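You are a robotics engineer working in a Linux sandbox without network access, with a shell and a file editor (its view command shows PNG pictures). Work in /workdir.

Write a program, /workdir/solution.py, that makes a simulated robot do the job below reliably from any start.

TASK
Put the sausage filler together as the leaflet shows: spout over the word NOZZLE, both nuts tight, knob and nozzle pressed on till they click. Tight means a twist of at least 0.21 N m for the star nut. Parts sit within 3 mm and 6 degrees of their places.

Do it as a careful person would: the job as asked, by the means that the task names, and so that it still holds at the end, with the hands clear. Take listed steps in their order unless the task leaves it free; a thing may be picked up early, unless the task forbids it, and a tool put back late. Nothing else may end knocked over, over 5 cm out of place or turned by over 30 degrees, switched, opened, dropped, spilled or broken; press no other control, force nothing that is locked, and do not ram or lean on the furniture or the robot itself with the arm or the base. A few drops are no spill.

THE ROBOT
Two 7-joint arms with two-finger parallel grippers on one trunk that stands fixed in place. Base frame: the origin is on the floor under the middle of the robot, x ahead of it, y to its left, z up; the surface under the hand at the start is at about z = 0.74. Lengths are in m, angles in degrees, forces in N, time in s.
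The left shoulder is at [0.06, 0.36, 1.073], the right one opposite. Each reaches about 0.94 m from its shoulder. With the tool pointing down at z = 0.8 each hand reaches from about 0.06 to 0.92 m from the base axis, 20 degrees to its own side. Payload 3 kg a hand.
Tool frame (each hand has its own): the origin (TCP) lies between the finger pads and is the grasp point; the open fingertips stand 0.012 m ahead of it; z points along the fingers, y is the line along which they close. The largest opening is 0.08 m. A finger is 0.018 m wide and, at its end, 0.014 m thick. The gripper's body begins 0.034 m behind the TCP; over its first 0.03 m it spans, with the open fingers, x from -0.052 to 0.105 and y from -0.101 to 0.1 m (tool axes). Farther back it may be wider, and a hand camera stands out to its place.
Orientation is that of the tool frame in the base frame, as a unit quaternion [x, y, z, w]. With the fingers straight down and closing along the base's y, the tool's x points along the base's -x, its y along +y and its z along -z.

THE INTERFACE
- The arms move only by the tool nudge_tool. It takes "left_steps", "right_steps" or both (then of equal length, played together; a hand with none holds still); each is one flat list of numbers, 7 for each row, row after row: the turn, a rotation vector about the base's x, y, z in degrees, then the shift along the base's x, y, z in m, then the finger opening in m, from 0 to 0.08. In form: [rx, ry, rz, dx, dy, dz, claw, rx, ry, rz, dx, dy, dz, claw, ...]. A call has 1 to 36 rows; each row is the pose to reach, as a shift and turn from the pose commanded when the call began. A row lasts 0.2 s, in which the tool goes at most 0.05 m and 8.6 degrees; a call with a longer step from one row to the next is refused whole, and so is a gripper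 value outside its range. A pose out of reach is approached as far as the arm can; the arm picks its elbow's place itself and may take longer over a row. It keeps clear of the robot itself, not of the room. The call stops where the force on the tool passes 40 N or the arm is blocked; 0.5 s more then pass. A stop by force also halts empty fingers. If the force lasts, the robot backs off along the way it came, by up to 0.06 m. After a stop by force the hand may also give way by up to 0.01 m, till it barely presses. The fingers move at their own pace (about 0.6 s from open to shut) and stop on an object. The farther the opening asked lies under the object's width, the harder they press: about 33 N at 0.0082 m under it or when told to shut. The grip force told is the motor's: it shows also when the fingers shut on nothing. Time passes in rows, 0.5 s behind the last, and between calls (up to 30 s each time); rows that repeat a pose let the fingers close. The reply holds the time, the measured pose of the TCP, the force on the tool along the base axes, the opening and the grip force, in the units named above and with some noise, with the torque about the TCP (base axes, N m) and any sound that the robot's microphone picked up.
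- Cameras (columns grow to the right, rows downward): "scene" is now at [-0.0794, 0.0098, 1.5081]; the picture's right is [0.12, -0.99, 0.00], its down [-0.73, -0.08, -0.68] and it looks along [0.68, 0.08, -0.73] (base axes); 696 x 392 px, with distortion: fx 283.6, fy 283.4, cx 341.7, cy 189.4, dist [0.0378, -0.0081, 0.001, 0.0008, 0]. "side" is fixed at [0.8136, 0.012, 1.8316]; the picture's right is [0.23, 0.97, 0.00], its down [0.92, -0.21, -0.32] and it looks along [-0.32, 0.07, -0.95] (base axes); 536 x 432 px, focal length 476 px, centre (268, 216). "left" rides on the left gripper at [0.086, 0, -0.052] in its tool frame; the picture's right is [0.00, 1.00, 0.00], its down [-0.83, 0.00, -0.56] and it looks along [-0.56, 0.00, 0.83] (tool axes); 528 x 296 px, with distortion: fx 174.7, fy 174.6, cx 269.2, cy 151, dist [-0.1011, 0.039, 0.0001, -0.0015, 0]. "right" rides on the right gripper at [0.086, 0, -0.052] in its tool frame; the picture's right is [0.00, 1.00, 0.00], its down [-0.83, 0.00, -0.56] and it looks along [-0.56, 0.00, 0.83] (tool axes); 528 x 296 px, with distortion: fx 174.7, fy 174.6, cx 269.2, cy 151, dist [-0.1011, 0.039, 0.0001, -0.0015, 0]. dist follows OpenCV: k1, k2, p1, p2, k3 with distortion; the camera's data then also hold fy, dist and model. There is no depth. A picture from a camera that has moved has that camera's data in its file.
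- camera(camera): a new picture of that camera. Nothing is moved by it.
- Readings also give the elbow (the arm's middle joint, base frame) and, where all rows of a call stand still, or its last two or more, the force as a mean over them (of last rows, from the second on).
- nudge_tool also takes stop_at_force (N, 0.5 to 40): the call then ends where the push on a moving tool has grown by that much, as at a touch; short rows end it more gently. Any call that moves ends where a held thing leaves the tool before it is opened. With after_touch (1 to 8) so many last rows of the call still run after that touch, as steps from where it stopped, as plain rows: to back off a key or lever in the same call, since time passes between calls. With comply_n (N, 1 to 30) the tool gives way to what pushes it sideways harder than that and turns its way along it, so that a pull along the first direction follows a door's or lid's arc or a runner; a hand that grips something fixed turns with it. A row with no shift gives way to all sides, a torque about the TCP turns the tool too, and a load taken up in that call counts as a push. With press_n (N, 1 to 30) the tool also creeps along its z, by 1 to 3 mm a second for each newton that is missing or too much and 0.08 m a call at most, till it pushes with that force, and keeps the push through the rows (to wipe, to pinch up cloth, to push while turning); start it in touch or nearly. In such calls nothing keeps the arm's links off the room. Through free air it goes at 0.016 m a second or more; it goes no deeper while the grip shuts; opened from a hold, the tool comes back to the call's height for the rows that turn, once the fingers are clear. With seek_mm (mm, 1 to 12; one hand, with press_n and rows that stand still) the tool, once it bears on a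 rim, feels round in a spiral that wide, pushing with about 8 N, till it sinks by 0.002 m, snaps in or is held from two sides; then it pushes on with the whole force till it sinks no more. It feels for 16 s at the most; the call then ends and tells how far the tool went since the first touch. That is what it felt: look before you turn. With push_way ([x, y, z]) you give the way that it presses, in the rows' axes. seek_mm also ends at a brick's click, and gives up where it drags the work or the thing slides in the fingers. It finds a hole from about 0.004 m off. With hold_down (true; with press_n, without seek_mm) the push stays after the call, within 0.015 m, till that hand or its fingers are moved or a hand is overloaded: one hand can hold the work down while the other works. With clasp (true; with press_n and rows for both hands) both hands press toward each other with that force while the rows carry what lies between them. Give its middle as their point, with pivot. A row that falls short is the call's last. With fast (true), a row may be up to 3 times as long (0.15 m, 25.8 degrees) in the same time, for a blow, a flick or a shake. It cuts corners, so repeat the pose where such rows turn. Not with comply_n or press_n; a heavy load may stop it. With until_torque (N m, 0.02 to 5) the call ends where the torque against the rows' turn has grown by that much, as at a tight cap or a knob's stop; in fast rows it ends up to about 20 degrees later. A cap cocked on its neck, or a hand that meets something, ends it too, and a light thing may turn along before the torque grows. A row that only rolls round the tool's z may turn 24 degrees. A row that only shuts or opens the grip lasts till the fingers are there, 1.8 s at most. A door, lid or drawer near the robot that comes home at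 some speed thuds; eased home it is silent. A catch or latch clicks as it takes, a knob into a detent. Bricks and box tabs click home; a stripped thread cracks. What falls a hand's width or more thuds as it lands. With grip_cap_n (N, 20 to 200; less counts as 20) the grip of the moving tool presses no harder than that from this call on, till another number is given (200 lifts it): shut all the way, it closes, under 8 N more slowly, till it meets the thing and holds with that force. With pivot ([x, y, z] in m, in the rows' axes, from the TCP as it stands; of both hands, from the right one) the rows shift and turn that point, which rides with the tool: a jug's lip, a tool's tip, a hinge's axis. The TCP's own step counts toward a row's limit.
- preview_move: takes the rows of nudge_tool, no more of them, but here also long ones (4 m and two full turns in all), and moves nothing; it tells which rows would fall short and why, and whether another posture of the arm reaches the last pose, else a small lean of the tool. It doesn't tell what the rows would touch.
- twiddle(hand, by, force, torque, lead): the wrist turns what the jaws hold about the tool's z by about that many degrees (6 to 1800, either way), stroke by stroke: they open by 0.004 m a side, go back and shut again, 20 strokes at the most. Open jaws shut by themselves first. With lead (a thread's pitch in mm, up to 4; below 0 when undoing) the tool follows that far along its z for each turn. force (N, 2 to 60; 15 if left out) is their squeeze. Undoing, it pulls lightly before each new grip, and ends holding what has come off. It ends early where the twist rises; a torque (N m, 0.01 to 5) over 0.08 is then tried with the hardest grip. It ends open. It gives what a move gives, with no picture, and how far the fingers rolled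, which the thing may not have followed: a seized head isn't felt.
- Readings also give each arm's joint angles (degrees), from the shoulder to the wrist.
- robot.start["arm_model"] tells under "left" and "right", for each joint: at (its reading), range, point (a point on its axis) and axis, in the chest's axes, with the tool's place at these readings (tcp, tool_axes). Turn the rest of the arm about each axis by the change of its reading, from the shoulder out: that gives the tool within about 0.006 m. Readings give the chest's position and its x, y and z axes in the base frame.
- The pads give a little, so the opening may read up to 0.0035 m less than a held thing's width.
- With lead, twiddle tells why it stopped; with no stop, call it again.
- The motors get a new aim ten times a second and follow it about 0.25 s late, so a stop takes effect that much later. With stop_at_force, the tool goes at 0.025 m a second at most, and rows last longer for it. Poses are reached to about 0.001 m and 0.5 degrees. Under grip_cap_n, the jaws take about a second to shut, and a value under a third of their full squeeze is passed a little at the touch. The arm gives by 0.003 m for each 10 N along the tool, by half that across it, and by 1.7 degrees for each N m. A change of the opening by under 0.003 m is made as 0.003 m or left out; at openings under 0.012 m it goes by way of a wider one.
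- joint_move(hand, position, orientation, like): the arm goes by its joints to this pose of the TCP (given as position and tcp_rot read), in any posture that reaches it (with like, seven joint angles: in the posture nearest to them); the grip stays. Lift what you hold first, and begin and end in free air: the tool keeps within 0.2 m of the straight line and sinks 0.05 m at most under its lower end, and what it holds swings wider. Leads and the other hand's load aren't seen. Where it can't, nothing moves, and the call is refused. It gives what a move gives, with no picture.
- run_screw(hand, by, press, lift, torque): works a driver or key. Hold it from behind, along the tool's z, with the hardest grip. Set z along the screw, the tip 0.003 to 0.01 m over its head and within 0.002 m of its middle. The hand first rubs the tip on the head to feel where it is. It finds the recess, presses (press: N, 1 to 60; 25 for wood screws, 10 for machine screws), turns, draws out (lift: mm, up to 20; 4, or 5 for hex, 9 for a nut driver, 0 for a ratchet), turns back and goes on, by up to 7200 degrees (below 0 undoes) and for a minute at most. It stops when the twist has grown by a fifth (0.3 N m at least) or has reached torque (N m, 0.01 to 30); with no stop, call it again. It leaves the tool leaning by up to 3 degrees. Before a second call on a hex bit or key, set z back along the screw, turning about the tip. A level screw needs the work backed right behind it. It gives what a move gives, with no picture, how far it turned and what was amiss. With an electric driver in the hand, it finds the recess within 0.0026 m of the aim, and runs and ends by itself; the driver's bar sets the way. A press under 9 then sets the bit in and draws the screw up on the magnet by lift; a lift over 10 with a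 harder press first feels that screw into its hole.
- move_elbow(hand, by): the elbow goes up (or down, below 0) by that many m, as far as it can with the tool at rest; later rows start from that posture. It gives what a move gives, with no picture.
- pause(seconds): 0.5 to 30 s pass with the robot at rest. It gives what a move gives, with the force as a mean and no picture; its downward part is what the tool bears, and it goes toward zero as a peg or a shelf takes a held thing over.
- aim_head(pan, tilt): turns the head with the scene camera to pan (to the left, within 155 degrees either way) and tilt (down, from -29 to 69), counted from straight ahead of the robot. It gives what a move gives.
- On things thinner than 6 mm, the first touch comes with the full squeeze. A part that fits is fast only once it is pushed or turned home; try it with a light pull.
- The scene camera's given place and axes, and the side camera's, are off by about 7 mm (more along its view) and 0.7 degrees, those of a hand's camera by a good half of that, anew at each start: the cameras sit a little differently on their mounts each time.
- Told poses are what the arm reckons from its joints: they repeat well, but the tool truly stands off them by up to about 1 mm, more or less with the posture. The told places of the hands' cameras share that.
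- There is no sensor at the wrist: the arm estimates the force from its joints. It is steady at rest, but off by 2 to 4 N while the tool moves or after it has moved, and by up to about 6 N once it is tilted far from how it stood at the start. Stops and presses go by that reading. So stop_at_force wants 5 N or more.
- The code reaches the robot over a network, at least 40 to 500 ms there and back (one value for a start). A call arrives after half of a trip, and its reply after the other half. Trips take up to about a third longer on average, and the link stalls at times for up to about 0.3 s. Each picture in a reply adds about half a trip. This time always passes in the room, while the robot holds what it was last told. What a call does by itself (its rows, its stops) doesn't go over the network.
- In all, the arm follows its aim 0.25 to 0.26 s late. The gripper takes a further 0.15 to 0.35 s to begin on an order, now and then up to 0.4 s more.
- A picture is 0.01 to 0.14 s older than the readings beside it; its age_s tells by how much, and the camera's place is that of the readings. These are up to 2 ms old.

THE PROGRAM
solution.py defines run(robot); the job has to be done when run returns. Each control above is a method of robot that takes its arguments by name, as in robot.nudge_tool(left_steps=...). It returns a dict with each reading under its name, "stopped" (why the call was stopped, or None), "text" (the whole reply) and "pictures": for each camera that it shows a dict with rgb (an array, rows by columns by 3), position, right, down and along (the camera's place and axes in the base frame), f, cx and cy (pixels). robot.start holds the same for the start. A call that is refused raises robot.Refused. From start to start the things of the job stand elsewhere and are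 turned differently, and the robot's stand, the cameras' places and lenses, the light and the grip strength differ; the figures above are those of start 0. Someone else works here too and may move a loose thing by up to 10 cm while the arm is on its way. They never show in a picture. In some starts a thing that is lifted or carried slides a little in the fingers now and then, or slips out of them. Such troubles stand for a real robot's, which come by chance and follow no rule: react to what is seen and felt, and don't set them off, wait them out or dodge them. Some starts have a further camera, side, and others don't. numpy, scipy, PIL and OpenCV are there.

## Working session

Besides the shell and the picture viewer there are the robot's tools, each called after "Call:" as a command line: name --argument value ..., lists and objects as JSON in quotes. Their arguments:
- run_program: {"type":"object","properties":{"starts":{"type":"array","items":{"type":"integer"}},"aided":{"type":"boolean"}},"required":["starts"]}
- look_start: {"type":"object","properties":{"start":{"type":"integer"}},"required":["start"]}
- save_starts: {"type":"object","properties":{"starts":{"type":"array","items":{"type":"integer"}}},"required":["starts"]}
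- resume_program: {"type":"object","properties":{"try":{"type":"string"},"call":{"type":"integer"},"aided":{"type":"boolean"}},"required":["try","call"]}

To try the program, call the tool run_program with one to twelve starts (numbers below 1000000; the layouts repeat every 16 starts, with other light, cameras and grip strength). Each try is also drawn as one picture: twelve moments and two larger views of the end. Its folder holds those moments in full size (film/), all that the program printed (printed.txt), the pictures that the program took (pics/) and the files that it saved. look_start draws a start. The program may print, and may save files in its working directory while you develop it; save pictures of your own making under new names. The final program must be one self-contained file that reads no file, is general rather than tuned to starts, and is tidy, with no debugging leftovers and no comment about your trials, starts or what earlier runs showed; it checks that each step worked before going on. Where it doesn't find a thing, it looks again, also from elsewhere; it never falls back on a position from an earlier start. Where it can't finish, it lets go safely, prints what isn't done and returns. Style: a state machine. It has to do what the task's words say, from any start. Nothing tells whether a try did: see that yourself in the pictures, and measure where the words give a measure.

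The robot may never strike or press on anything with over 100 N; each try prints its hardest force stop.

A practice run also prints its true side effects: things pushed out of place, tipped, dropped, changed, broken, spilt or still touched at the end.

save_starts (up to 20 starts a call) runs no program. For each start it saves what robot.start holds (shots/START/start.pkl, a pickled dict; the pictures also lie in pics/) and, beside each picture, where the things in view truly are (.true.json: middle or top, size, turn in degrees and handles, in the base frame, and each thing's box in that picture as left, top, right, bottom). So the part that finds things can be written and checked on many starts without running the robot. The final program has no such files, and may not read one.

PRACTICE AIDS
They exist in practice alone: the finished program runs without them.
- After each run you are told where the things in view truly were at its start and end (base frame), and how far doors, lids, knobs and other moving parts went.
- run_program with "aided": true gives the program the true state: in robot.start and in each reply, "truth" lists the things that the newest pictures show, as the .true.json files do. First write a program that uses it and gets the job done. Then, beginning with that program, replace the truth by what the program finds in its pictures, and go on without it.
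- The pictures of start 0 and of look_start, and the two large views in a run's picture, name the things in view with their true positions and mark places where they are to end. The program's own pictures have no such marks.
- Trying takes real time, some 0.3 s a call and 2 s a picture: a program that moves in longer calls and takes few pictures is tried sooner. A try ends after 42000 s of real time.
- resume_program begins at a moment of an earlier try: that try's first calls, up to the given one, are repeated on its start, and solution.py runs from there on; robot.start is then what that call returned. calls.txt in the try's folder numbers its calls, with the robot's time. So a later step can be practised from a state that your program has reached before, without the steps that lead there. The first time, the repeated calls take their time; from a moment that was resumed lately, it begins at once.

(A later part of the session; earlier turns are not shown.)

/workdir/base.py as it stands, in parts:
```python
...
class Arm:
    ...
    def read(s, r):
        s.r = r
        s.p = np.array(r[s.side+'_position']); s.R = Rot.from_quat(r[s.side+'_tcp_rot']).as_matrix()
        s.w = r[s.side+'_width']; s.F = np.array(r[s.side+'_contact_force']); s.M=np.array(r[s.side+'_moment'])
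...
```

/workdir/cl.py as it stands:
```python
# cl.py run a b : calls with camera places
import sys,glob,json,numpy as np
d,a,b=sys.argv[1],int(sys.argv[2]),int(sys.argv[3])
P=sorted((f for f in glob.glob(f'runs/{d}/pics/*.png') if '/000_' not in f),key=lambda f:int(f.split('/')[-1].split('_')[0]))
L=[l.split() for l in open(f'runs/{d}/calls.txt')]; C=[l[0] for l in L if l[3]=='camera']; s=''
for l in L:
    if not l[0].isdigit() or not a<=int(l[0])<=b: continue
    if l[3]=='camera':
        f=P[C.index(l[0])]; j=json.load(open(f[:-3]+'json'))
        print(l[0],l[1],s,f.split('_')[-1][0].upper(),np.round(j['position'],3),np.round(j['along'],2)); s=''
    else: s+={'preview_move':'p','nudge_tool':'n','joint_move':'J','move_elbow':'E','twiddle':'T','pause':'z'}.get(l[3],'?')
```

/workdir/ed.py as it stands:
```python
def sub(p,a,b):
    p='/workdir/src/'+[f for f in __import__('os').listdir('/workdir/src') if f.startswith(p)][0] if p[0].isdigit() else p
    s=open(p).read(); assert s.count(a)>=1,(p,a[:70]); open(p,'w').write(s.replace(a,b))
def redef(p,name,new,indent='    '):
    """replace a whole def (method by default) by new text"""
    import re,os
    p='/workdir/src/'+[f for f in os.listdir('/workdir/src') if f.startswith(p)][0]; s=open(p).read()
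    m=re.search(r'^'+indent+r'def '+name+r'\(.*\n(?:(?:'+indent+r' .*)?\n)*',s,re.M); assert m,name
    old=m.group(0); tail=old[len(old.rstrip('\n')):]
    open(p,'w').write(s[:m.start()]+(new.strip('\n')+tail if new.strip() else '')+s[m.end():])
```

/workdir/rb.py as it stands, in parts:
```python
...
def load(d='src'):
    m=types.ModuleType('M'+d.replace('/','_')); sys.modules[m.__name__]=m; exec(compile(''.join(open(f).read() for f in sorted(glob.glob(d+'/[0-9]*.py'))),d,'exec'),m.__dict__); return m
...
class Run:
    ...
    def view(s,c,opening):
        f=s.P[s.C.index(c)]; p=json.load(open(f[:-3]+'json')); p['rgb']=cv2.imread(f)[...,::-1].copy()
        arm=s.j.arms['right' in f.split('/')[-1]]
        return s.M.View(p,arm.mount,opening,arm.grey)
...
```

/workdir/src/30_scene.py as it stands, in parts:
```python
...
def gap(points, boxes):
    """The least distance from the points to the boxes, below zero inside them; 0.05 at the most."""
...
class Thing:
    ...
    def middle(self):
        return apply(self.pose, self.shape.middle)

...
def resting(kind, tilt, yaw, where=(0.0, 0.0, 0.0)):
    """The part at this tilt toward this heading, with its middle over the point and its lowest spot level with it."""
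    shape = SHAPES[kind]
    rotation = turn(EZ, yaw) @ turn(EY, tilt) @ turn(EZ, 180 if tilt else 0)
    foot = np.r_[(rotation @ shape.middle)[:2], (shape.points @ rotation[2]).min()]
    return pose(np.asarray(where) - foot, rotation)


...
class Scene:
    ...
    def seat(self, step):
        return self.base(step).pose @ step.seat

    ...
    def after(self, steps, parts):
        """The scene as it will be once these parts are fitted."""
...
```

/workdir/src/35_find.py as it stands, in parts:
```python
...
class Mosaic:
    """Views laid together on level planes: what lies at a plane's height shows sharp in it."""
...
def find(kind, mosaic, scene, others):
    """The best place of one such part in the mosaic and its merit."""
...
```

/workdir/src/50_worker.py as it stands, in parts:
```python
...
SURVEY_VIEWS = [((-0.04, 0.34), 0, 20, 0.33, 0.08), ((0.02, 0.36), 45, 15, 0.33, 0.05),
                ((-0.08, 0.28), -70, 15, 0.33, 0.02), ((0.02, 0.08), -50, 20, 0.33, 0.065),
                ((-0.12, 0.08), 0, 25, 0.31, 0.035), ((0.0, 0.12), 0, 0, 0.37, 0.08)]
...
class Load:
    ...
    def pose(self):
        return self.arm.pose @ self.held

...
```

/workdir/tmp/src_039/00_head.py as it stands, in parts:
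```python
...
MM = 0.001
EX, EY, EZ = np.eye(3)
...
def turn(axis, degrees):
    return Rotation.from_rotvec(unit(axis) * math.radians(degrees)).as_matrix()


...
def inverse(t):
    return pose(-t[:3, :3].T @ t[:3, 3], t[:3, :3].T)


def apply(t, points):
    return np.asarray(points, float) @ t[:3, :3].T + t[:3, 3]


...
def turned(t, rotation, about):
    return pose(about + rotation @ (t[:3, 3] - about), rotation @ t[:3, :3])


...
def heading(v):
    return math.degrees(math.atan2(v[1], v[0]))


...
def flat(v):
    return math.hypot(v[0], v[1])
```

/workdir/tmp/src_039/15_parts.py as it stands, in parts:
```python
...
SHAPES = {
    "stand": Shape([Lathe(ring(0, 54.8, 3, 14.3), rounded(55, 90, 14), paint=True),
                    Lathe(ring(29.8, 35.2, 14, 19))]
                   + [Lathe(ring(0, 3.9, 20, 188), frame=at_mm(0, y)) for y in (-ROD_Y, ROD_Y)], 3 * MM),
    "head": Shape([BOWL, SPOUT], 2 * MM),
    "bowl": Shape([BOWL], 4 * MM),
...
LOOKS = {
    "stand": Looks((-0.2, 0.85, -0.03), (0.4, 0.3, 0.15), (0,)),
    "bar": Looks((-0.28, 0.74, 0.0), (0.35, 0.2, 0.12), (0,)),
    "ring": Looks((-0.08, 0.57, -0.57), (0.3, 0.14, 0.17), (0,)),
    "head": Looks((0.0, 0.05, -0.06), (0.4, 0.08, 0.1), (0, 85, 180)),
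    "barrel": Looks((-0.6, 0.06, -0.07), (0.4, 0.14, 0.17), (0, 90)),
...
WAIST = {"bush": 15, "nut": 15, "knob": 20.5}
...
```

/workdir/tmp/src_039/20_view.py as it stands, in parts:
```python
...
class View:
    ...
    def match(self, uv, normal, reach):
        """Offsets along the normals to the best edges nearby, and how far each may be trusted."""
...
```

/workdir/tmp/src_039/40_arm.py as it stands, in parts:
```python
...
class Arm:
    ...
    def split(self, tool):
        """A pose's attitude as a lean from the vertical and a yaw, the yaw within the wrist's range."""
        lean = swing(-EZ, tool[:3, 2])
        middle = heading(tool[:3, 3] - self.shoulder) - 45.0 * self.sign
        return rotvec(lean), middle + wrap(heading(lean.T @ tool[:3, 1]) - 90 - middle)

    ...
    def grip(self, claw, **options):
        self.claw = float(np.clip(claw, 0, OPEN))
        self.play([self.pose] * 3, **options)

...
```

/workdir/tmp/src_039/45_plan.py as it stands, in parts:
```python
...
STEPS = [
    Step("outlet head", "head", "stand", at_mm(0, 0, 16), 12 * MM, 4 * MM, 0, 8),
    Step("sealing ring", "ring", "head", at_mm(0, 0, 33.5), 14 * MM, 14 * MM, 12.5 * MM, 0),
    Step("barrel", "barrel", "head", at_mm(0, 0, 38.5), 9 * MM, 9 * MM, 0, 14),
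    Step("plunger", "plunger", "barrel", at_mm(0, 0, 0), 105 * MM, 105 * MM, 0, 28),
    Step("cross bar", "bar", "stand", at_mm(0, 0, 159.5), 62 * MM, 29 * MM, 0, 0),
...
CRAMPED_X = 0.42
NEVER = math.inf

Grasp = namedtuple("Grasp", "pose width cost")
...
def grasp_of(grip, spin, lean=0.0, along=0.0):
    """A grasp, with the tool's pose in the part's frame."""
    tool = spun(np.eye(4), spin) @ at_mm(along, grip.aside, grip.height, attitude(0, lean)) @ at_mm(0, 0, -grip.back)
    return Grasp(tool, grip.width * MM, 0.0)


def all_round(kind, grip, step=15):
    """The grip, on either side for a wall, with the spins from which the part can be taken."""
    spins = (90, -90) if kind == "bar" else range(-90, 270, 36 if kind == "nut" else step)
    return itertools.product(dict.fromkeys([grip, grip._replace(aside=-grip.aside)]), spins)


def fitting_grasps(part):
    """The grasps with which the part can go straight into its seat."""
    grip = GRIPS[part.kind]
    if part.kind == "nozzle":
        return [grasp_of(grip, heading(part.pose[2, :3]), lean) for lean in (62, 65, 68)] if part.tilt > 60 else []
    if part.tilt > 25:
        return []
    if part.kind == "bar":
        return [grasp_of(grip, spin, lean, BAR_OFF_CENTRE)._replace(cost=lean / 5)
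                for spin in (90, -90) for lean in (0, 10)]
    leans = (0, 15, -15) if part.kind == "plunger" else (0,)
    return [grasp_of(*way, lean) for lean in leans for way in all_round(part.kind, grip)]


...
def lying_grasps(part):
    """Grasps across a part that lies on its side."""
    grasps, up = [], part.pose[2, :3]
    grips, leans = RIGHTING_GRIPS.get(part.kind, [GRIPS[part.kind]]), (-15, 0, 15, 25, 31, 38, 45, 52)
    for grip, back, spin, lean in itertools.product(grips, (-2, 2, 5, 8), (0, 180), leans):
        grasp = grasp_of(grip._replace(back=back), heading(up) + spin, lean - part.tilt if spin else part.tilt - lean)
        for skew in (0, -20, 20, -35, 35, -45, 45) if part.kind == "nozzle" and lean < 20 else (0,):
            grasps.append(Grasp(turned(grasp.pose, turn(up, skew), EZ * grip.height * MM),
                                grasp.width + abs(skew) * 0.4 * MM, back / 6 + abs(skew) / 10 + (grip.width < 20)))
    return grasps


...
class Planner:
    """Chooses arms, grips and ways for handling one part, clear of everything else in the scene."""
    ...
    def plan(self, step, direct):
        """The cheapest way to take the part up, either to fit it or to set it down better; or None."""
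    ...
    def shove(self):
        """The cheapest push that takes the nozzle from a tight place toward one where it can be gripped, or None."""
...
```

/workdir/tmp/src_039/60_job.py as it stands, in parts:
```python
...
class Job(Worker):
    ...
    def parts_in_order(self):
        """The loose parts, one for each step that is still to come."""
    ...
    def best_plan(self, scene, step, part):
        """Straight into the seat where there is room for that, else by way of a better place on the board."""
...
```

```bash
cd /workdir && for r in 030_start20 031_start36 037_start52 030_start27 032_start43 037_start59 031_start31 032_start47 037_start63; do echo "== $r: $(grep -c '^== SHOVE' runs/$r/log.txt)"; grep -n -i "shove" runs/$r/log.txt | cut -c1-170 | head -6; done; cat devlog.py | head -70
```

```text
== 030_start20: 3
91:== SHOVE step0 nozzle
118:== SHOVE step0 nozzle
137:== SHOVE step0 nozzle
== 031_start36: 3
59:== SHOVE step0 nozzle
87:== SHOVE step0 nozzle
115:== SHOVE step0 nozzle
== 037_start52: 3
82:== SHOVE step0 nozzle
110:== SHOVE step0 nozzle
137:== SHOVE step0 nozzle
== 030_start27: 2
83:== SHOVE step0 nozzle
110:== SHOVE step0 nozzle
== 032_start43: 2
58:== SHOVE step0 nozzle
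85:== SHOVE step0 nozzle
== 037_start59: 2
58:== SHOVE step0 nozzle
85:== SHOVE step0 nozzle
== 031_start31: 0
== 032_start47: 0
== 037_start63: 0

# ---- development logging
import pickle, traceback, time as _time, sys as _sys
np.set_printoptions(precision=4, suppress=True, linewidth=170)
T0=_time.time(); LOG=[]; LOGF=open('log.txt','w'); JOB=[None]; JF=open('joints.txt','w',buffering=1)
def note(*a):
    print(*a,file=LOGF); LOGF.flush()
def mm(v): return np.round(np.asarray(v)*1e3,1)
def show(p): return 'None' if p is None else f"{mm(p[:3,3])} ax{np.round(p[:3,2],3)} yaw{heading(p[:3,0]):.1f}"
_call=Rig.call
def _logged(self,tool,**kw):
    r=_call(self,tool,**kw)
    self.n=getattr(self,'n',0)+1
    if r.get('truth'): self.truth=r['truth']
    side='left' if ('left_steps' in kw or kw.get('hand')=='left' or kw.get('camera')=='left') else 'right'
    if tool=='camera':
        c=kw['camera']; arm=getattr(self,c,None); j=JOB[0]
        things=[(t.kind,None if t.pose is None else t.pose.copy(),w) for w,g in (('fix',j.scene.fixtures),('fit',j.scene.fitted),('loose',j.scene.loose)) for t in g] if j and j.scene else []
        if LOG: LOG[-1].setdefault('after',things)
        LOG.append(dict(n=self.n,side=c,pic=r['pictures'][c],tool=arm and arm.pose,opening=arm and arm.opening,mount=arm and arm.mount,grey=arm and arm.grey,truth=r.get('truth'),things=things,held=j and j.load and (j.load.part.kind,j.load.held.copy())))
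        note(f'#{self.n} camera {c} [{len(LOG)-1}]')
    elif tool=='preview_move':
        if 'every row' not in r['text']: note(f"#{self.n} preview {r['text'][:260]}")
    else:
        std=('time','left_','right_','chest','head pan','left joints','right joints','truth')
        extra=' | '.join(l for l in r['text'].split('\n') if not l.startswith(std+('stops so far',))).replace('; the commanded pose now lies on the row\'s line, as far along as the tool got','').replace('the force on the tool changed by as much as was asked','TOUCH')
        o=' '.join(f'{k}={round(v,2) if isinstance(v,float) else v}' for k,v in kw.items() if not k.endswith('steps') and k not in('hand','push_way'))
        note(f"#{self.n} t{r.get('time'):.0f} {tool[:3]} {side[0]} {o or ''} p{mm(r.get(side+'_position'))} F{r.get(side+'_contact_force')} w{r.get(side+'_width')} {'Mz'+str(r.get(side+'_moment')[2])+' G'+str(r.get(side+'_finger_force')) if JOB[0].done in (6,7) else ''} {extra[:300]}")
        print(self.n,side[0],np.round(r.get(side+'_position'),3),np.round(r.get(side+'_joint angles')).astype(int),np.round(r.get(side+'_elbow'),2),file=JF)
    return r
Rig.call=_logged
NAMES={'head':'outlet head','ring':'sealing ring','barrel':'filler barrel','plunger':'plunger','bar':'cross bar','bush':'guide bush','nut':'star nut','knob':'plunger knob','nozzle':'filling nozzle','stand':'filler stand'}
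def terr(j,t):
    T=[x for x in getattr(j.rig,'truth',[]) if x['name']==NAMES.get(t.kind)]
    if not T or t.pose is None: return ''
    x=min(T,key=lambda x:np.linalg.norm(np.array(x['centre'])-t.middle)); return f"err{np.round((t.middle-x['centre'])*1e3)} tilt{t.tilt:.0f}/{x['tilt']}"+(f" tyaw{x['yaw']+90}" if t.kind in('head','stand') else '')
def _wrap(cls,name,after):
    f=getattr(cls,name)
    def g(self,*a,**k):
        r=f(self,*a,**k); after(self,r,*a); return r
    setattr(cls,name,g)
def _state(name):
    f=getattr(Job,name)
    def g(self):
        if name not in ('plan',): note(f'== {name.upper()} step{self.done} {self.part.kind if self.part else ""}'+(f' {self.choice.arm.side} direct={self.choice.direct} cost{self.choice.cost:.1f} room{self.choice.room*1e3:.0f} lean{angle((self.part.pose@self.choice.grasp.pose)[:3,2],-EZ):.0f} w{self.choice.grasp.width*1e3:.0f}' if name=='pick' else ''))
        if name=='plan':
            SNAP[self.rig.n]=snap(self)
            note(f'== PLAN step{self.done} after call {self.rig.n}'); print('wall',self.done,round(_time.time()-T0),'cpu',round(_time.process_time()),file=JF)
        try: return f(self)
        except (Setback,self.rig.robot.Refused) as e: note('!! SETBACK',e); raise
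        except Exception: note(traceback.format_exc()); raise
    setattr(Job,name,g)
SNAP={}
def snap(j):
    s=j.scene; return dict(done=j.done,board=s.board,arms=[(a.mount,a.grey,a.offset,a.claw) for a in j.arms],things=[(t.kind,None if t.pose is None else t.pose.copy(),w,t.sure) for w,g in (('fix',s.fixtures),('fit',s.fitted),('loose',s.loose)) for t in g])
for _s in State:
    if _s is not State.END: _state(_s.name.lower())
SCORES=[]
def _spy(name):
    f=globals()[name]
    def g(*a,**k):
        r=f(*a,**k); SCORES.append((name[0],r)); return r
    globals()[name]=g
_spy('merit'); _spy('agreement')
def last(c): return next((round(float(v),2) for n,v in SCORES[::-1] if n==c),None)
_wrap(Worker,'follow',lambda j,r,p,v,l,w: note('  follow',p.kind,[round(float(v),2) for n,v in SCORES[-2:]],show(p.pose),terr(j,p)))
_wrap(Worker,'look_closely',lambda j,r,p: note('  closely',p.kind,r>SEEN,round(r,2),show(p.pose),terr(j,p)))
_wrap(Worker,'see_load',lambda j,r,v: note(f'  load {r:.2f}',show(j.load.held),terr(j,j.load.part)))
_wrap(Worker,'track_stand',lambda j,r,v,*a: note('  stand',r,[round(float(v),2) for n,v in SCORES[-2:]],show(j.scene.stand.pose),terr(j,j.scene.stand)))
_wrap(Worker,'notice_changes',lambda j,r,v,p: [note('  doubt',t.kind,terr(j,t)) for t in j.scene.loose if not t.sure])
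```

```bash
cd /workdir && for r in 030_start20 031_start36 037_start52 030_start27 037_start59; do echo "== $r"; awk '/== PICK/{exit} /closely nozzle|press_n|== SHOVE/{print}' runs/$r/log.txt | cut -c1-150; done
```

```text
== 030_start20
  closely nozzle True 0.46 [ 786.7 -107.7  752.8] ax[-0.161  0.982 -0.096] yaw99.3 
== SHOVE step0 nozzle
#85 t175 nud r press_n=8.0 p[ 772.2 -157.1  766.2] F[-4.0, 4.3, 10.2] w0.0456  
  closely nozzle True 0.04 [ 793.9 -126.3  752.8] ax[-0.269  0.958 -0.096] yaw105.7 
== SHOVE step0 nozzle
  closely nozzle True 0.49 [ 794.  -126.7  752.8] ax[-0.27   0.958 -0.096] yaw105.7 
== SHOVE step0 nozzle
  closely nozzle True 0.51 [ 793.9 -126.8  752.8] ax[-0.269  0.958 -0.096] yaw105.7 
== 031_start36
  closely nozzle True 0.44 [ 786.3 -106.5  755.4] ax[-0.155  0.983 -0.096] yaw99.0 
== SHOVE step0 nozzle
#52 t107 nud r press_n=8.0 p[ 773.  -156.7  765.6] F[-1.8, 2.6, 7.7] w0.0458  
  closely nozzle True 0.49 [ 795.5 -134.7  755.4] ax[-0.173  0.98  -0.096] yaw100.0 
== SHOVE step0 nozzle
#78 t162 nud r press_n=8.0 p[ 779.3 -195.6  773.7] F[-1.5, 3.5, 8.1] w0.08  
  closely nozzle True 0.54 [ 797.2 -183.5  755.4] ax[-0.114  0.989 -0.096] yaw96.6 
== SHOVE step0 nozzle
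#102 t212 nud r press_n=8.0 p[ 802.6 -246.4  775.6] F[0.2, 7.1, 7.7] w0.08  
  closely nozzle True 0.59 [ 805.  -232.4  755.4] ax[-0.12   0.988 -0.096] yaw96.9 
== 037_start52
  closely nozzle True 0.51 [ 786.5 -105.9  755.5] ax[-0.162  0.982 -0.096] yaw99.4 
== SHOVE step0 nozzle
#77 t152 nud r press_n=8.0 p[ 772.8 -156.5  765.4] F[-2.4, 5.2, 6.9] w0.0458  
  closely nozzle True 0.51 [ 797.9 -133.   755.5] ax[-0.21   0.973 -0.096] yaw102.2 
== SHOVE step0 nozzle
#102 t211 nud r press_n=8.0 p[ 780.9 -194.   770.4] F[0.4, 6.7, 7.6] w0.08  
  closely nozzle True 0.53 [ 806.4 -173.8  755.5] ax[-0.095  0.991 -0.096] yaw95.5 
== SHOVE step0 nozzle
#126 t270 nud r press_n=8.0 p[ 804.2 -239.9  774.4] F[0.3, 3.5, 7.1] w0.08  
  closely nozzle True 0.57 [ 814.3 -222.3  755.5] ax[-0.106  0.99  -0.096] yaw96.1 
== 030_start27
  closely nozzle True 0.48 [663.1 -98.3 752.1] ax[-0.243  0.965 -0.096] yaw104.1 
== SHOVE step0 nozzle
#78 t161 nud r press_n=8.0 p[ 662.9 -164.4  772.8] F[-1.5, 3.3, 8.4] w0.0799  
  closely nozzle True 0.47 [ 669.1 -144.6  752.1] ax[-0.143  0.985 -0.096] yaw98.3 
== SHOVE step0 nozzle
#102 t218 nud r press_n=8.0 p[ 679.1 -213.9  769.3] F[-1.5, 2.4, 5.2] w0.0799  
  closely nozzle True 0.56 [ 677.8 -192.9  752.1] ax[-0.132  0.987 -0.096] yaw97.6 
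== 037_start59
  closely nozzle True 0.51 [663.1 -97.6 755.5] ax[-0.24   0.966 -0.096] yaw103.9 
== SHOVE step0 nozzle
#51 t127 nud r press_n=8.0 p[ 661.4 -165.7  773.2] F[-0.6, 1.1, 7.1] w0.0798  
  closely nozzle True 0.55 [ 668.7 -143.3  755.5] ax[-0.127  0.987 -0.096] yaw97.3 
== SHOVE step0 nozzle
#75 t195 nud r press_n=8.0 p[ 678.3 -212.2  769.3] F[1.4, 2.8, 8.2] w0.0801  
  closely nozzle True 0.57 [ 675.6 -188.3  755.5] ax[-0.095  0.991 -0.096] yaw95.5 
```

```bash
cd /workdir && export OMP_NUM_THREADS=1 && cat > t63.py <<'EOF'
# Monte Carlo: a slipped part lands near the stand or near its way; is there a plan?
import rb,numpy as np,time,sys,copy,pickle,os
M=rb.load('src'); d=sys.argv[1]; N=int(sys.argv[2]); rng=np.random.default_rng(int(d[-2:]))
r=rb.Run(d,M); j=r.j; sc0=j.scene; parts=j.parts_in_order()
from scipy.spatial import cKDTree
out=[]
for k,(step,part) in enumerate(zip(M.STEPS,parts)):
    if k==7: continue
    sc=sc0.after(M.STEPS[:k],parts[:k]); home=part.pose.copy(); src=part.middle.copy(); st=sc.stand.pose
    others=cKDTree(np.vstack([M.apply(p,s.skin[:,:3]) for s,p in sc.others(part) if s is not M.SHAPES['leaflet']]))
    n=0; tries=0
    while n<N and tries<3000:
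        tries+=1
        s=min(rng.uniform(0,1.5),1); xy=(src*(1-s)+sc.seat(step)[:3,3]*s)[:2]+rng.normal(0,.02+.04*s,2)
        rests=M.LOOKS[part.kind].rests; tilt=rests[rng.integers(len(rests))]
        if part.kind=='nozzle': tilt=95.5
        floor=sc.floor(np.r_[xy,0]); on=np.abs(M.apply(M.inverse(st),np.r_[xy,0]))
        where='board' if floor==sc.board_top else 'table'
        if on[0]<.052 and on[1]<.087: floor=sc.board_top+.0145; where='plate'
        p=M.resting(part.kind,tilt,rng.uniform(0,360),(*xy,floor+.0005))
        pts=M.apply(p,part.shape.cloud); hi=pts[pts[:,2]>floor+.004]
        if len(hi) and others.query(hi)[0].min()<.002 or M.gap(pts,sc.walls)<0 or M.gap(pts,sc.floors)<-.001 or xy[0]<sc.board[0,3]-.19: continue
        ax=M.apply(M.inverse(st),pts); 
        if where=='plate' and np.hypot(ax[:,0],ax[:,1]).min()<.036 and k>0: continue
        n+=1; part.pose=p; j.done=k; t=time.time(); pl=j.best_plan(sc,step,part)
        ok=bool(pl) or (part.kind=='nozzle' and bool(M.Planner(sc,j.arms,part).shove()))
        out.append((part.kind,tilt,where,ok,(M.inverse(st)@p),pl and pl.room))
        if not ok: print(d,part.kind,tilt,where,(M.apply(M.inverse(st),part.middle)*1e3).round(),round(M.heading(p[:3,2])),flush=True)
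    part.pose=home
pickle.dump(out,open(f'tmp/mc_{d}.pkl','wb'))
print(d,'total',len(out),'no plan',sum(not o[3] for o in out))
EOF
(timeout 560 python3 t63.py 039_start80 12 > tmp/mc80.txt 2>&1 &  timeout 560 python3 t63.py 039_start82 12 > tmp/mc82.txt 2>&1; wait); cat tmp/mc80.txt tmp/mc82.txt
```

```text
039_start80 head 85 plate [-18. -15.  61.] -150
039_start80 head 85 plate [-49.   0.  61.] 105
039_start80 head 85 plate [-48. -14.  61.] 97
039_start80 ring 0 board [-162.  218.    3.] 0
039_start80 ring 0 board [ 66. -12.   3.] 0
039_start80 ring 0 board [-36.  94.   3.] 0
039_start80 ring 0 board [ 2. 93.  3.] 0
039_start80 ring 0 board [-5. 87.  3.] 0
039_start80 plunger 98 plate [ 2. 46. 31.] -159
039_start80 bar 0 plate [ 34. -58.  21.] 0
039_start80 bar 0 board [-88. -35.   6.] 0
039_start80 bar 0 board [82.  4.  6.] 0
039_start80 bar 0 board [ 88. -88.   6.] 0
039_start80 bar 0 plate [-50. -62.  21.] 0
039_start80 bar 0 plate [37. 59. 21.] 0
039_start80 bush 90 plate [-18. -74.  29.] 151
039_start80 bush 90 board [-56.  20.  14.] 8
039_start80 bush 0 board [91. 35. 10.] 0
039_start80 bush 180 table [114. 115.  -2.] -144
039_start80 bush 65 plate [-26.  50.  28.] 46
039_start80 nut 60 board [  50. -111.   15.] 43
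039_start80 nut 60 board [-90.   7.  15.] 60
039_start80 knob 130 board [ -39. -158.   23.] -5
039_start80 knob 130 board [-88. -53.  23.] -31
039_start80 total 108 no plan 24
039_start82 head 180 plate [-38. -68.  38.] 94
039_start82 head 180 plate [29. 87. 38.] 166
039_start82 ring 0 board [19. 98.  3.] 0
039_start82 ring 0 board [ 67. -12.   3.] 0
039_start82 ring 0 board [-63.  12.   3.] 0
039_start82 bar 0 plate [-25.  50.  21.] 0
039_start82 bar 0 board [ -25. -147.    6.] 0
039_start82 bar 0 plate [-28.  78.  21.] 0
039_start82 bar 0 board [ 78. -49.   6.] 0
039_start82 bar 0 plate [52. 53. 21.] 0
039_start82 bar 0 board [ 81. -58.   6.] 0
039_start82 bar 0 board [ 79. -18.   6.] 0
039_start82 bar 0 plate [-17. -86.  21.] 0
039_start82 bush 90 board [  52. -259.   14.] 172
039_start82 bush 65 board [  31. -118.   13.] 161
039_start82 nut 90 board [68.  4. 16.] 74
039_start82 nut 0 board [54. 62. 11.] 0
039_start82 knob 130 board [-66. -37.  23.] 91
039_start82 knob 60 plate [ 44. -63.  33.] 149
039_start82 knob 60 plate [ 33. -84.  33.] 110
039_start82 total 108 no plan 20
```

```bash
cd /workdir && cat > t64.py <<'EOF'
import glob,re,numpy as np
for f in sorted(glob.glob('runs/0[23]*_start*/log.txt')):
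    n=int(f.split('/')[1][:3])
    if n not in (24,25,30,31,32,37): continue
    L=open(f).read().split('\n'); st=None; state=''
    for i,l in enumerate(L):
        m=re.match(r'  stand True.*?\] \[([^\]]*)\]',l)
        if m: st=np.array(m.group(1).split(),float)
        if l.startswith('== '): state=l.split()[1]
        if 'SETBACK' in l and 'slipped' in l:
            kind=l.split()[3]; res='?'
            for k in L[i:i+700]:
                m=re.match(r'  (closely|located|locate) '+kind+r' True ([\d.]+) \[([^\]]*)\] ax\[([^\]]*)\]',k)
                if m and float(m.group(2))>.16:
                    p=np.array(m.group(3).split(),float); ax=np.array(m.group(4).split(),float)
                    res=f"{(p-(st if st is not None else 0)).round()} tilt{np.degrees(np.arccos(np.clip(ax[2],-1,1))):.0f}"; break
                if re.match(r'== PLAN step',k) and int(k.split()[2][4:])>int([x for x in L[:i] if x.startswith('== PLAN')][-1].split()[2][4:]): res='in seat'; break
            print(f.split('/')[1][:3],f.split('/')[1][9:],state,kind,res)
EOF
python3 t64.py | sort -k4,4 | column -t | cut -c1-80; cat runs/03[89]_start*/printed.txt | grep slipped | sort | uniq -c
```

```text
      4 Setback at the barrel: the barrel slipped out of the fingers.
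      1 Setback at the guide bush: the bush slipped out of the fingers.
      3 Setback at the left star nut: the nut slipped out of the fingers.
      1 Setback at the outlet head: the head slipped out of the fingers.
      1 Setback at the plunger: the plunger slipped out of the fingers.
      4 Setback at the sealing ring: the ring slipped out of the fingers.bash: column: command not found
```

```bash
cd /workdir && python3 t64.py | sort -k4,4 | cut -c1-80
```

```text
031 38 SET_DOWN bar [-120. -317.    0.] tilt0
037 52 AIM bar [   8. -134.   -0.] tilt0
037 56 PICK bar [  26. -280.   15.] tilt0
037 62 AIM bar [  26. -262.   14.] tilt0
024 3 PICK barrel ?
025 13 PICK barrel [-140.  499.   17.] tilt90
025 13 SET_DOWN barrel [-140.  501.   17.] tilt90
030 17 PICK barrel [-192.   54.   -1.] tilt0
030 18 AIM barrel [-363. -204.   18.] tilt90
030 25 AIM barrel [ 37. 421.  -0.] tilt0
031 29 SET_DOWN barrel ?
031 38 SET_DOWN barrel [178. 278.  16.] tilt81
031 38 SET_DOWN barrel [224. 294.  18.] tilt90
037 60 AIM barrel [-130.   39.    0.] tilt0
031 38 AIM bush [ -81. -107.    0.] tilt0
032 46 AIM bush [ 146. -195.  -12.] tilt0
032 50 SET_DOWN bush [ -7. 186.  -9.] tilt0
037 52 AIM bush [ -45. -214.   13.] tilt90
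037 60 PICK bush [-182. -131.    1.] tilt0
024 3 PICK head [568.  80. 753.] tilt0
024 7 AIM head [512. 112. 750.] tilt0
024 7 AIM head [512. 112. 750.] tilt0
030 21 AIM head [-35. 207.  -1.] tilt0
030 21 PICK head [-26. 216.  -0.] tilt0
031 28 AIM head [438. 152. 752.] tilt0
037 60 AIM head [514. 336. 752.] tilt0
030 16 AIM knob [  24. -348.    0.] tilt0
025 14 AIM nozzle [-173.  166.   15.] tilt96
025 3 SET_DOWN nozzle [-109.    0.   15.] tilt96
025 7 PICK nozzle [-116. -411.   18.] tilt105
030 21 PICK nozzle [  24. -408.   13.] tilt93
031 32 PICK nozzle [-182. -257.   16.] tilt96
031 35 PICK nozzle [-104.   15.   15.] tilt96
031 35 SET_DOWN nozzle [-107.   15.   15.] tilt96
037 56 AIM nozzle [-188.   21.   15.] tilt96
031 28 PICK nut [ 106. -380.    3.] tilt89
031 35 PICK nut [-182.  -70.    0.] tilt0
037 63 SET_DOWN nut [-241. -246.    2.] tilt88
030 17 AIM plunger [-62. 168.  -1.] tilt0
030 17 PICK plunger [-161.  290.   -1.] tilt0
030 24 PICK plunger [-214.  322.   -0.] tilt0
037 54 AIM plunger [135. 127.  10.] tilt95
024 7 AIM ring ?
025 4 AIM ring ?
030 24 AIM ring [-57.  39.  14.] tilt29
030 24 INSERT ring in seat
031 29 PICK ring [-148.  221.    8.] tilt0
031 35 AIM ring [-64.   2.  23.] tilt53
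031 39 AIM ring [-144.  175.    4.] tilt8
037 60 AIM ring [-142.   24.    0.] tilt0
```

```bash
cd /workdir && export OMP_NUM_THREADS=1 && python3 - <<'EOF'
from ed import *
sub('45','''    if part.kind == "bar":
        variants = [(0, -25), (0, 0), (0, 25)]
    else:
        variants = [(0, 0)] if grip.aside else [(0, 0), (20, 0), (-20, 0)]
    return grasps + [grasp_of(*way, *variant) for way in all_round(part.kind, grip) for variant in variants]
''','''    easy = 0 if grip.aside or part.kind == "bar" else 20
    alongs = (0, 25, -25, 45, -45) if part.kind == "bar" else (0,)
    for way, lean, along in itertools.product(all_round(part.kind, grip), (0, 20, -20, 35, -35), alongs):
        grasps.append(grasp_of(*way, lean, along)._replace(cost=RISKY * ((abs(lean) > easy) + (abs(along) > 25))))
    return grasps
''')
sub('45','''        for skew in (0, -20, 20, -35, 35, -45, 45) if part.kind == "nozzle" and lean < 20 else (0,):
            grasps.append(Grasp(turned(grasp.pose, turn(up, skew), EZ * grip.height * MM),
                                grasp.width + abs(skew) * 0.4 * MM, back / 6 + abs(skew) / 10 + (grip.width < 20)))
''','''        for skew in (0, -20, 20, -35, 35, -45, 45) if lean < 20 and part.kind in ("nozzle", *WAIST) else (0,):
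            cost = back / 6 + abs(skew) / 10 + (grip.width < 20) + RISKY * (skew != 0 and part.kind in WAIST)
            wider = abs(skew) * (0.1 if part.kind in WAIST else 0.4) * MM
            grasps.append(Grasp(turned(grasp.pose, turn(up, skew), EZ * grip.height * MM), grasp.width + wider, cost))
''')
sub('45','''NEVER = math.inf
''','''# The costs of a grasp that is only for want of a better one, and of what can't be done.
RISKY, NEVER = 8.0, math.inf
''')
sub('t63.py','''        ax=M.apply(M.inverse(st),pts); 
''','''        ax=M.apply(M.inverse(st),pts); sk=M.apply(M.inverse(st)@p,part.shape.skin[:,:3])
        if where!='plate' and ((np.abs(sk[:,0])<.056)&(np.abs(sk[:,1])<.091)&(sk[:,2]<.015)).any(): continue
        if where=='plate' and k==0 and np.hypot(sk[:,0],sk[:,1]).min()<.036: continue
        if any(t.kind.endswith('rests') and M.flat(t.middle-np.r_[xy,0])<.045 for t in sc.fixtures): continue
''')
sub('t63.py',"M=rb.load('src')","M=rb.load(os.environ.get('S','src'))")
sub('t63.py',"pickle.dump(out,open(f'tmp/mc_{d}.pkl','wb'))","")
EOF
(S=tmp/src_039 timeout 570 python3 t63.py 039_start80 12 > tmp/mc80a.txt 2>&1 &  timeout 570 python3 t63.py 039_start80 12 > tmp/mc80.txt 2>&1; wait); tail -1 tmp/mc80a.txt; cat tmp/mc80.txt
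```

```text
039_start80 total 108 no plan 14
039_start80 plunger 98 board [ 7. 96. 17.] 173
039_start80 bar 0 board [ 95. -30.   6.] 0
039_start80 bar 0 board [  18. -112.    6.] 0
039_start80 bar 0 board [ 88. -71.   6.] 0
039_start80 bush 65 plate [-35.  74.  28.] -11
039_start80 nut 90 plate [35. 60. 31.] 162
039_start80 nut 60 board [ 75. -17.  15.] -56
039_start80 knob 60 plate [39. 60. 33.] -91
039_start80 knob 130 plate [ 49. -75.  38.] -147
```

```bash
cd /workdir && export OMP_NUM_THREADS=1 && cat > t65.py <<'EOF'
# regression: survey + plans of old and new source on recorded runs; re-find every part in the complete scene
import rb,numpy as np,time,sys
A=rb.load(sys.argv[1]); B=rb.load('src')
for d in sys.argv[2:]:
    r=rb.Run(d,B); j=r.j; sc=j.scene; parts=j.parts_in_order(); msg=[]
    V=[c for c,f in zip(r.C,r.P) if 'scene' not in f][:12]
    views=[r.view(c,B.SURVEY_VIEWS[k%6][4]) for k,c in enumerate(V)]; mos=B.Mosaic(views,*sc.bounds)
    for p in parts:
        q,s=B.find(p.kind,mos,sc,sc.others(p)); e=np.linalg.norm(B.apply(q,p.shape.middle)-p.middle)
        if e>.006 or s<B.SEEN: msg.append(f'refind {p.kind} {e*1e3:.0f}mm {s:.2f}')
    T=[0,0]
    for k,(step,p) in enumerate(zip(B.STEPS,parts)):
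        later=sc.after(B.STEPS[:k],parts[:k]); res=[]
        for i,M in enumerate((A,B)):
            t=time.time(); pl=M.Planner(later,j.arms,p).plan(step,False); T[i]+=time.time()-t
            res.append(pl and (pl.arm.side,round(float(pl.cost),1),round(pl.room*1e3)))
        if res[0]!=res[1]: msg.append(f'{p.kind} {res}')
    print(d,np.round(T),msg,flush=True)
EOF
(timeout 575 python3 t65.py tmp/src_039 039_start{76,77,78,79,80,81} 038_start{72,73} > tmp/a.txt 2>&1 &  timeout 575 python3 t65.py tmp/src_039 039_start{82,83,84,85,86,87} 038_start{74,75} > tmp/b.txt 2>&1; wait); cat tmp/a.txt tmp/b.txt
```

```text
039_start76 [17. 23.] []
039_start77 [16. 21.] []
039_start78 [19. 25.] []
039_start79 [19. 26.] []
039_start80 [15. 21.] []
039_start81 [21. 26.] []
038_start72 [21. 28.] []
039_start82 [24. 31.] []
039_start83 [20. 25.] []
039_start84 [12. 18.] []
039_start85 [20. 26.] []
039_start86 [24. 30.] []
039_start87 [20. 27.] []
```

```bash
cd /workdir && python3 cl.py 039_start85 675 1350 | awk '$0 !~ / 1\.1[12][0-9]* *\]/' | grep -n "nnn" | cut -c1-90
```

```text
5:693 1197.3 nnnnn R [ 0.344 -0.289  0.844] [ 0.56 -0.05 -0.83]
6:703 1214.3 pnnnnnnpn R [ 0.329 -0.346  0.929] [ 0.42  0.25 -0.87]
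12:721 1242.7 nnnn R [ 0.51  -0.334  0.845] [-0.53  0.19 -0.83]
13:731 1261.7 pnnnnnnpn R [ 0.328 -0.353  0.947] [ 0.42  0.24 -0.87]
35:882 1470.0 nnnnn R [ 0.351 -0.266  0.844] [ 0.47 -0.3  -0.83]
36:887 1483.3 pnnn R [ 0.468 -0.17   0.872] [-0.39  0.01 -0.92]
38:896 1499.3 nnnnpn R [ 0.356 -0.256  0.931] [ 0.24  0.42 -0.87]
```

```bash
cd /workdir && export OMP_NUM_THREADS=1 && awk 'length>120' src/*.py; python3 t55.py; cat src/[0-9]*.py > solution.py && python3 -B -c "import solution; print('ok')" && md5sum solution.py && cp solution.py tmp/solution_040.py && rm -rf tmp/src_040 && cp -r src tmp/src_040
```

```text
ok
45335431ea41a560a8d6ed27d496b3bf  solution.py
```

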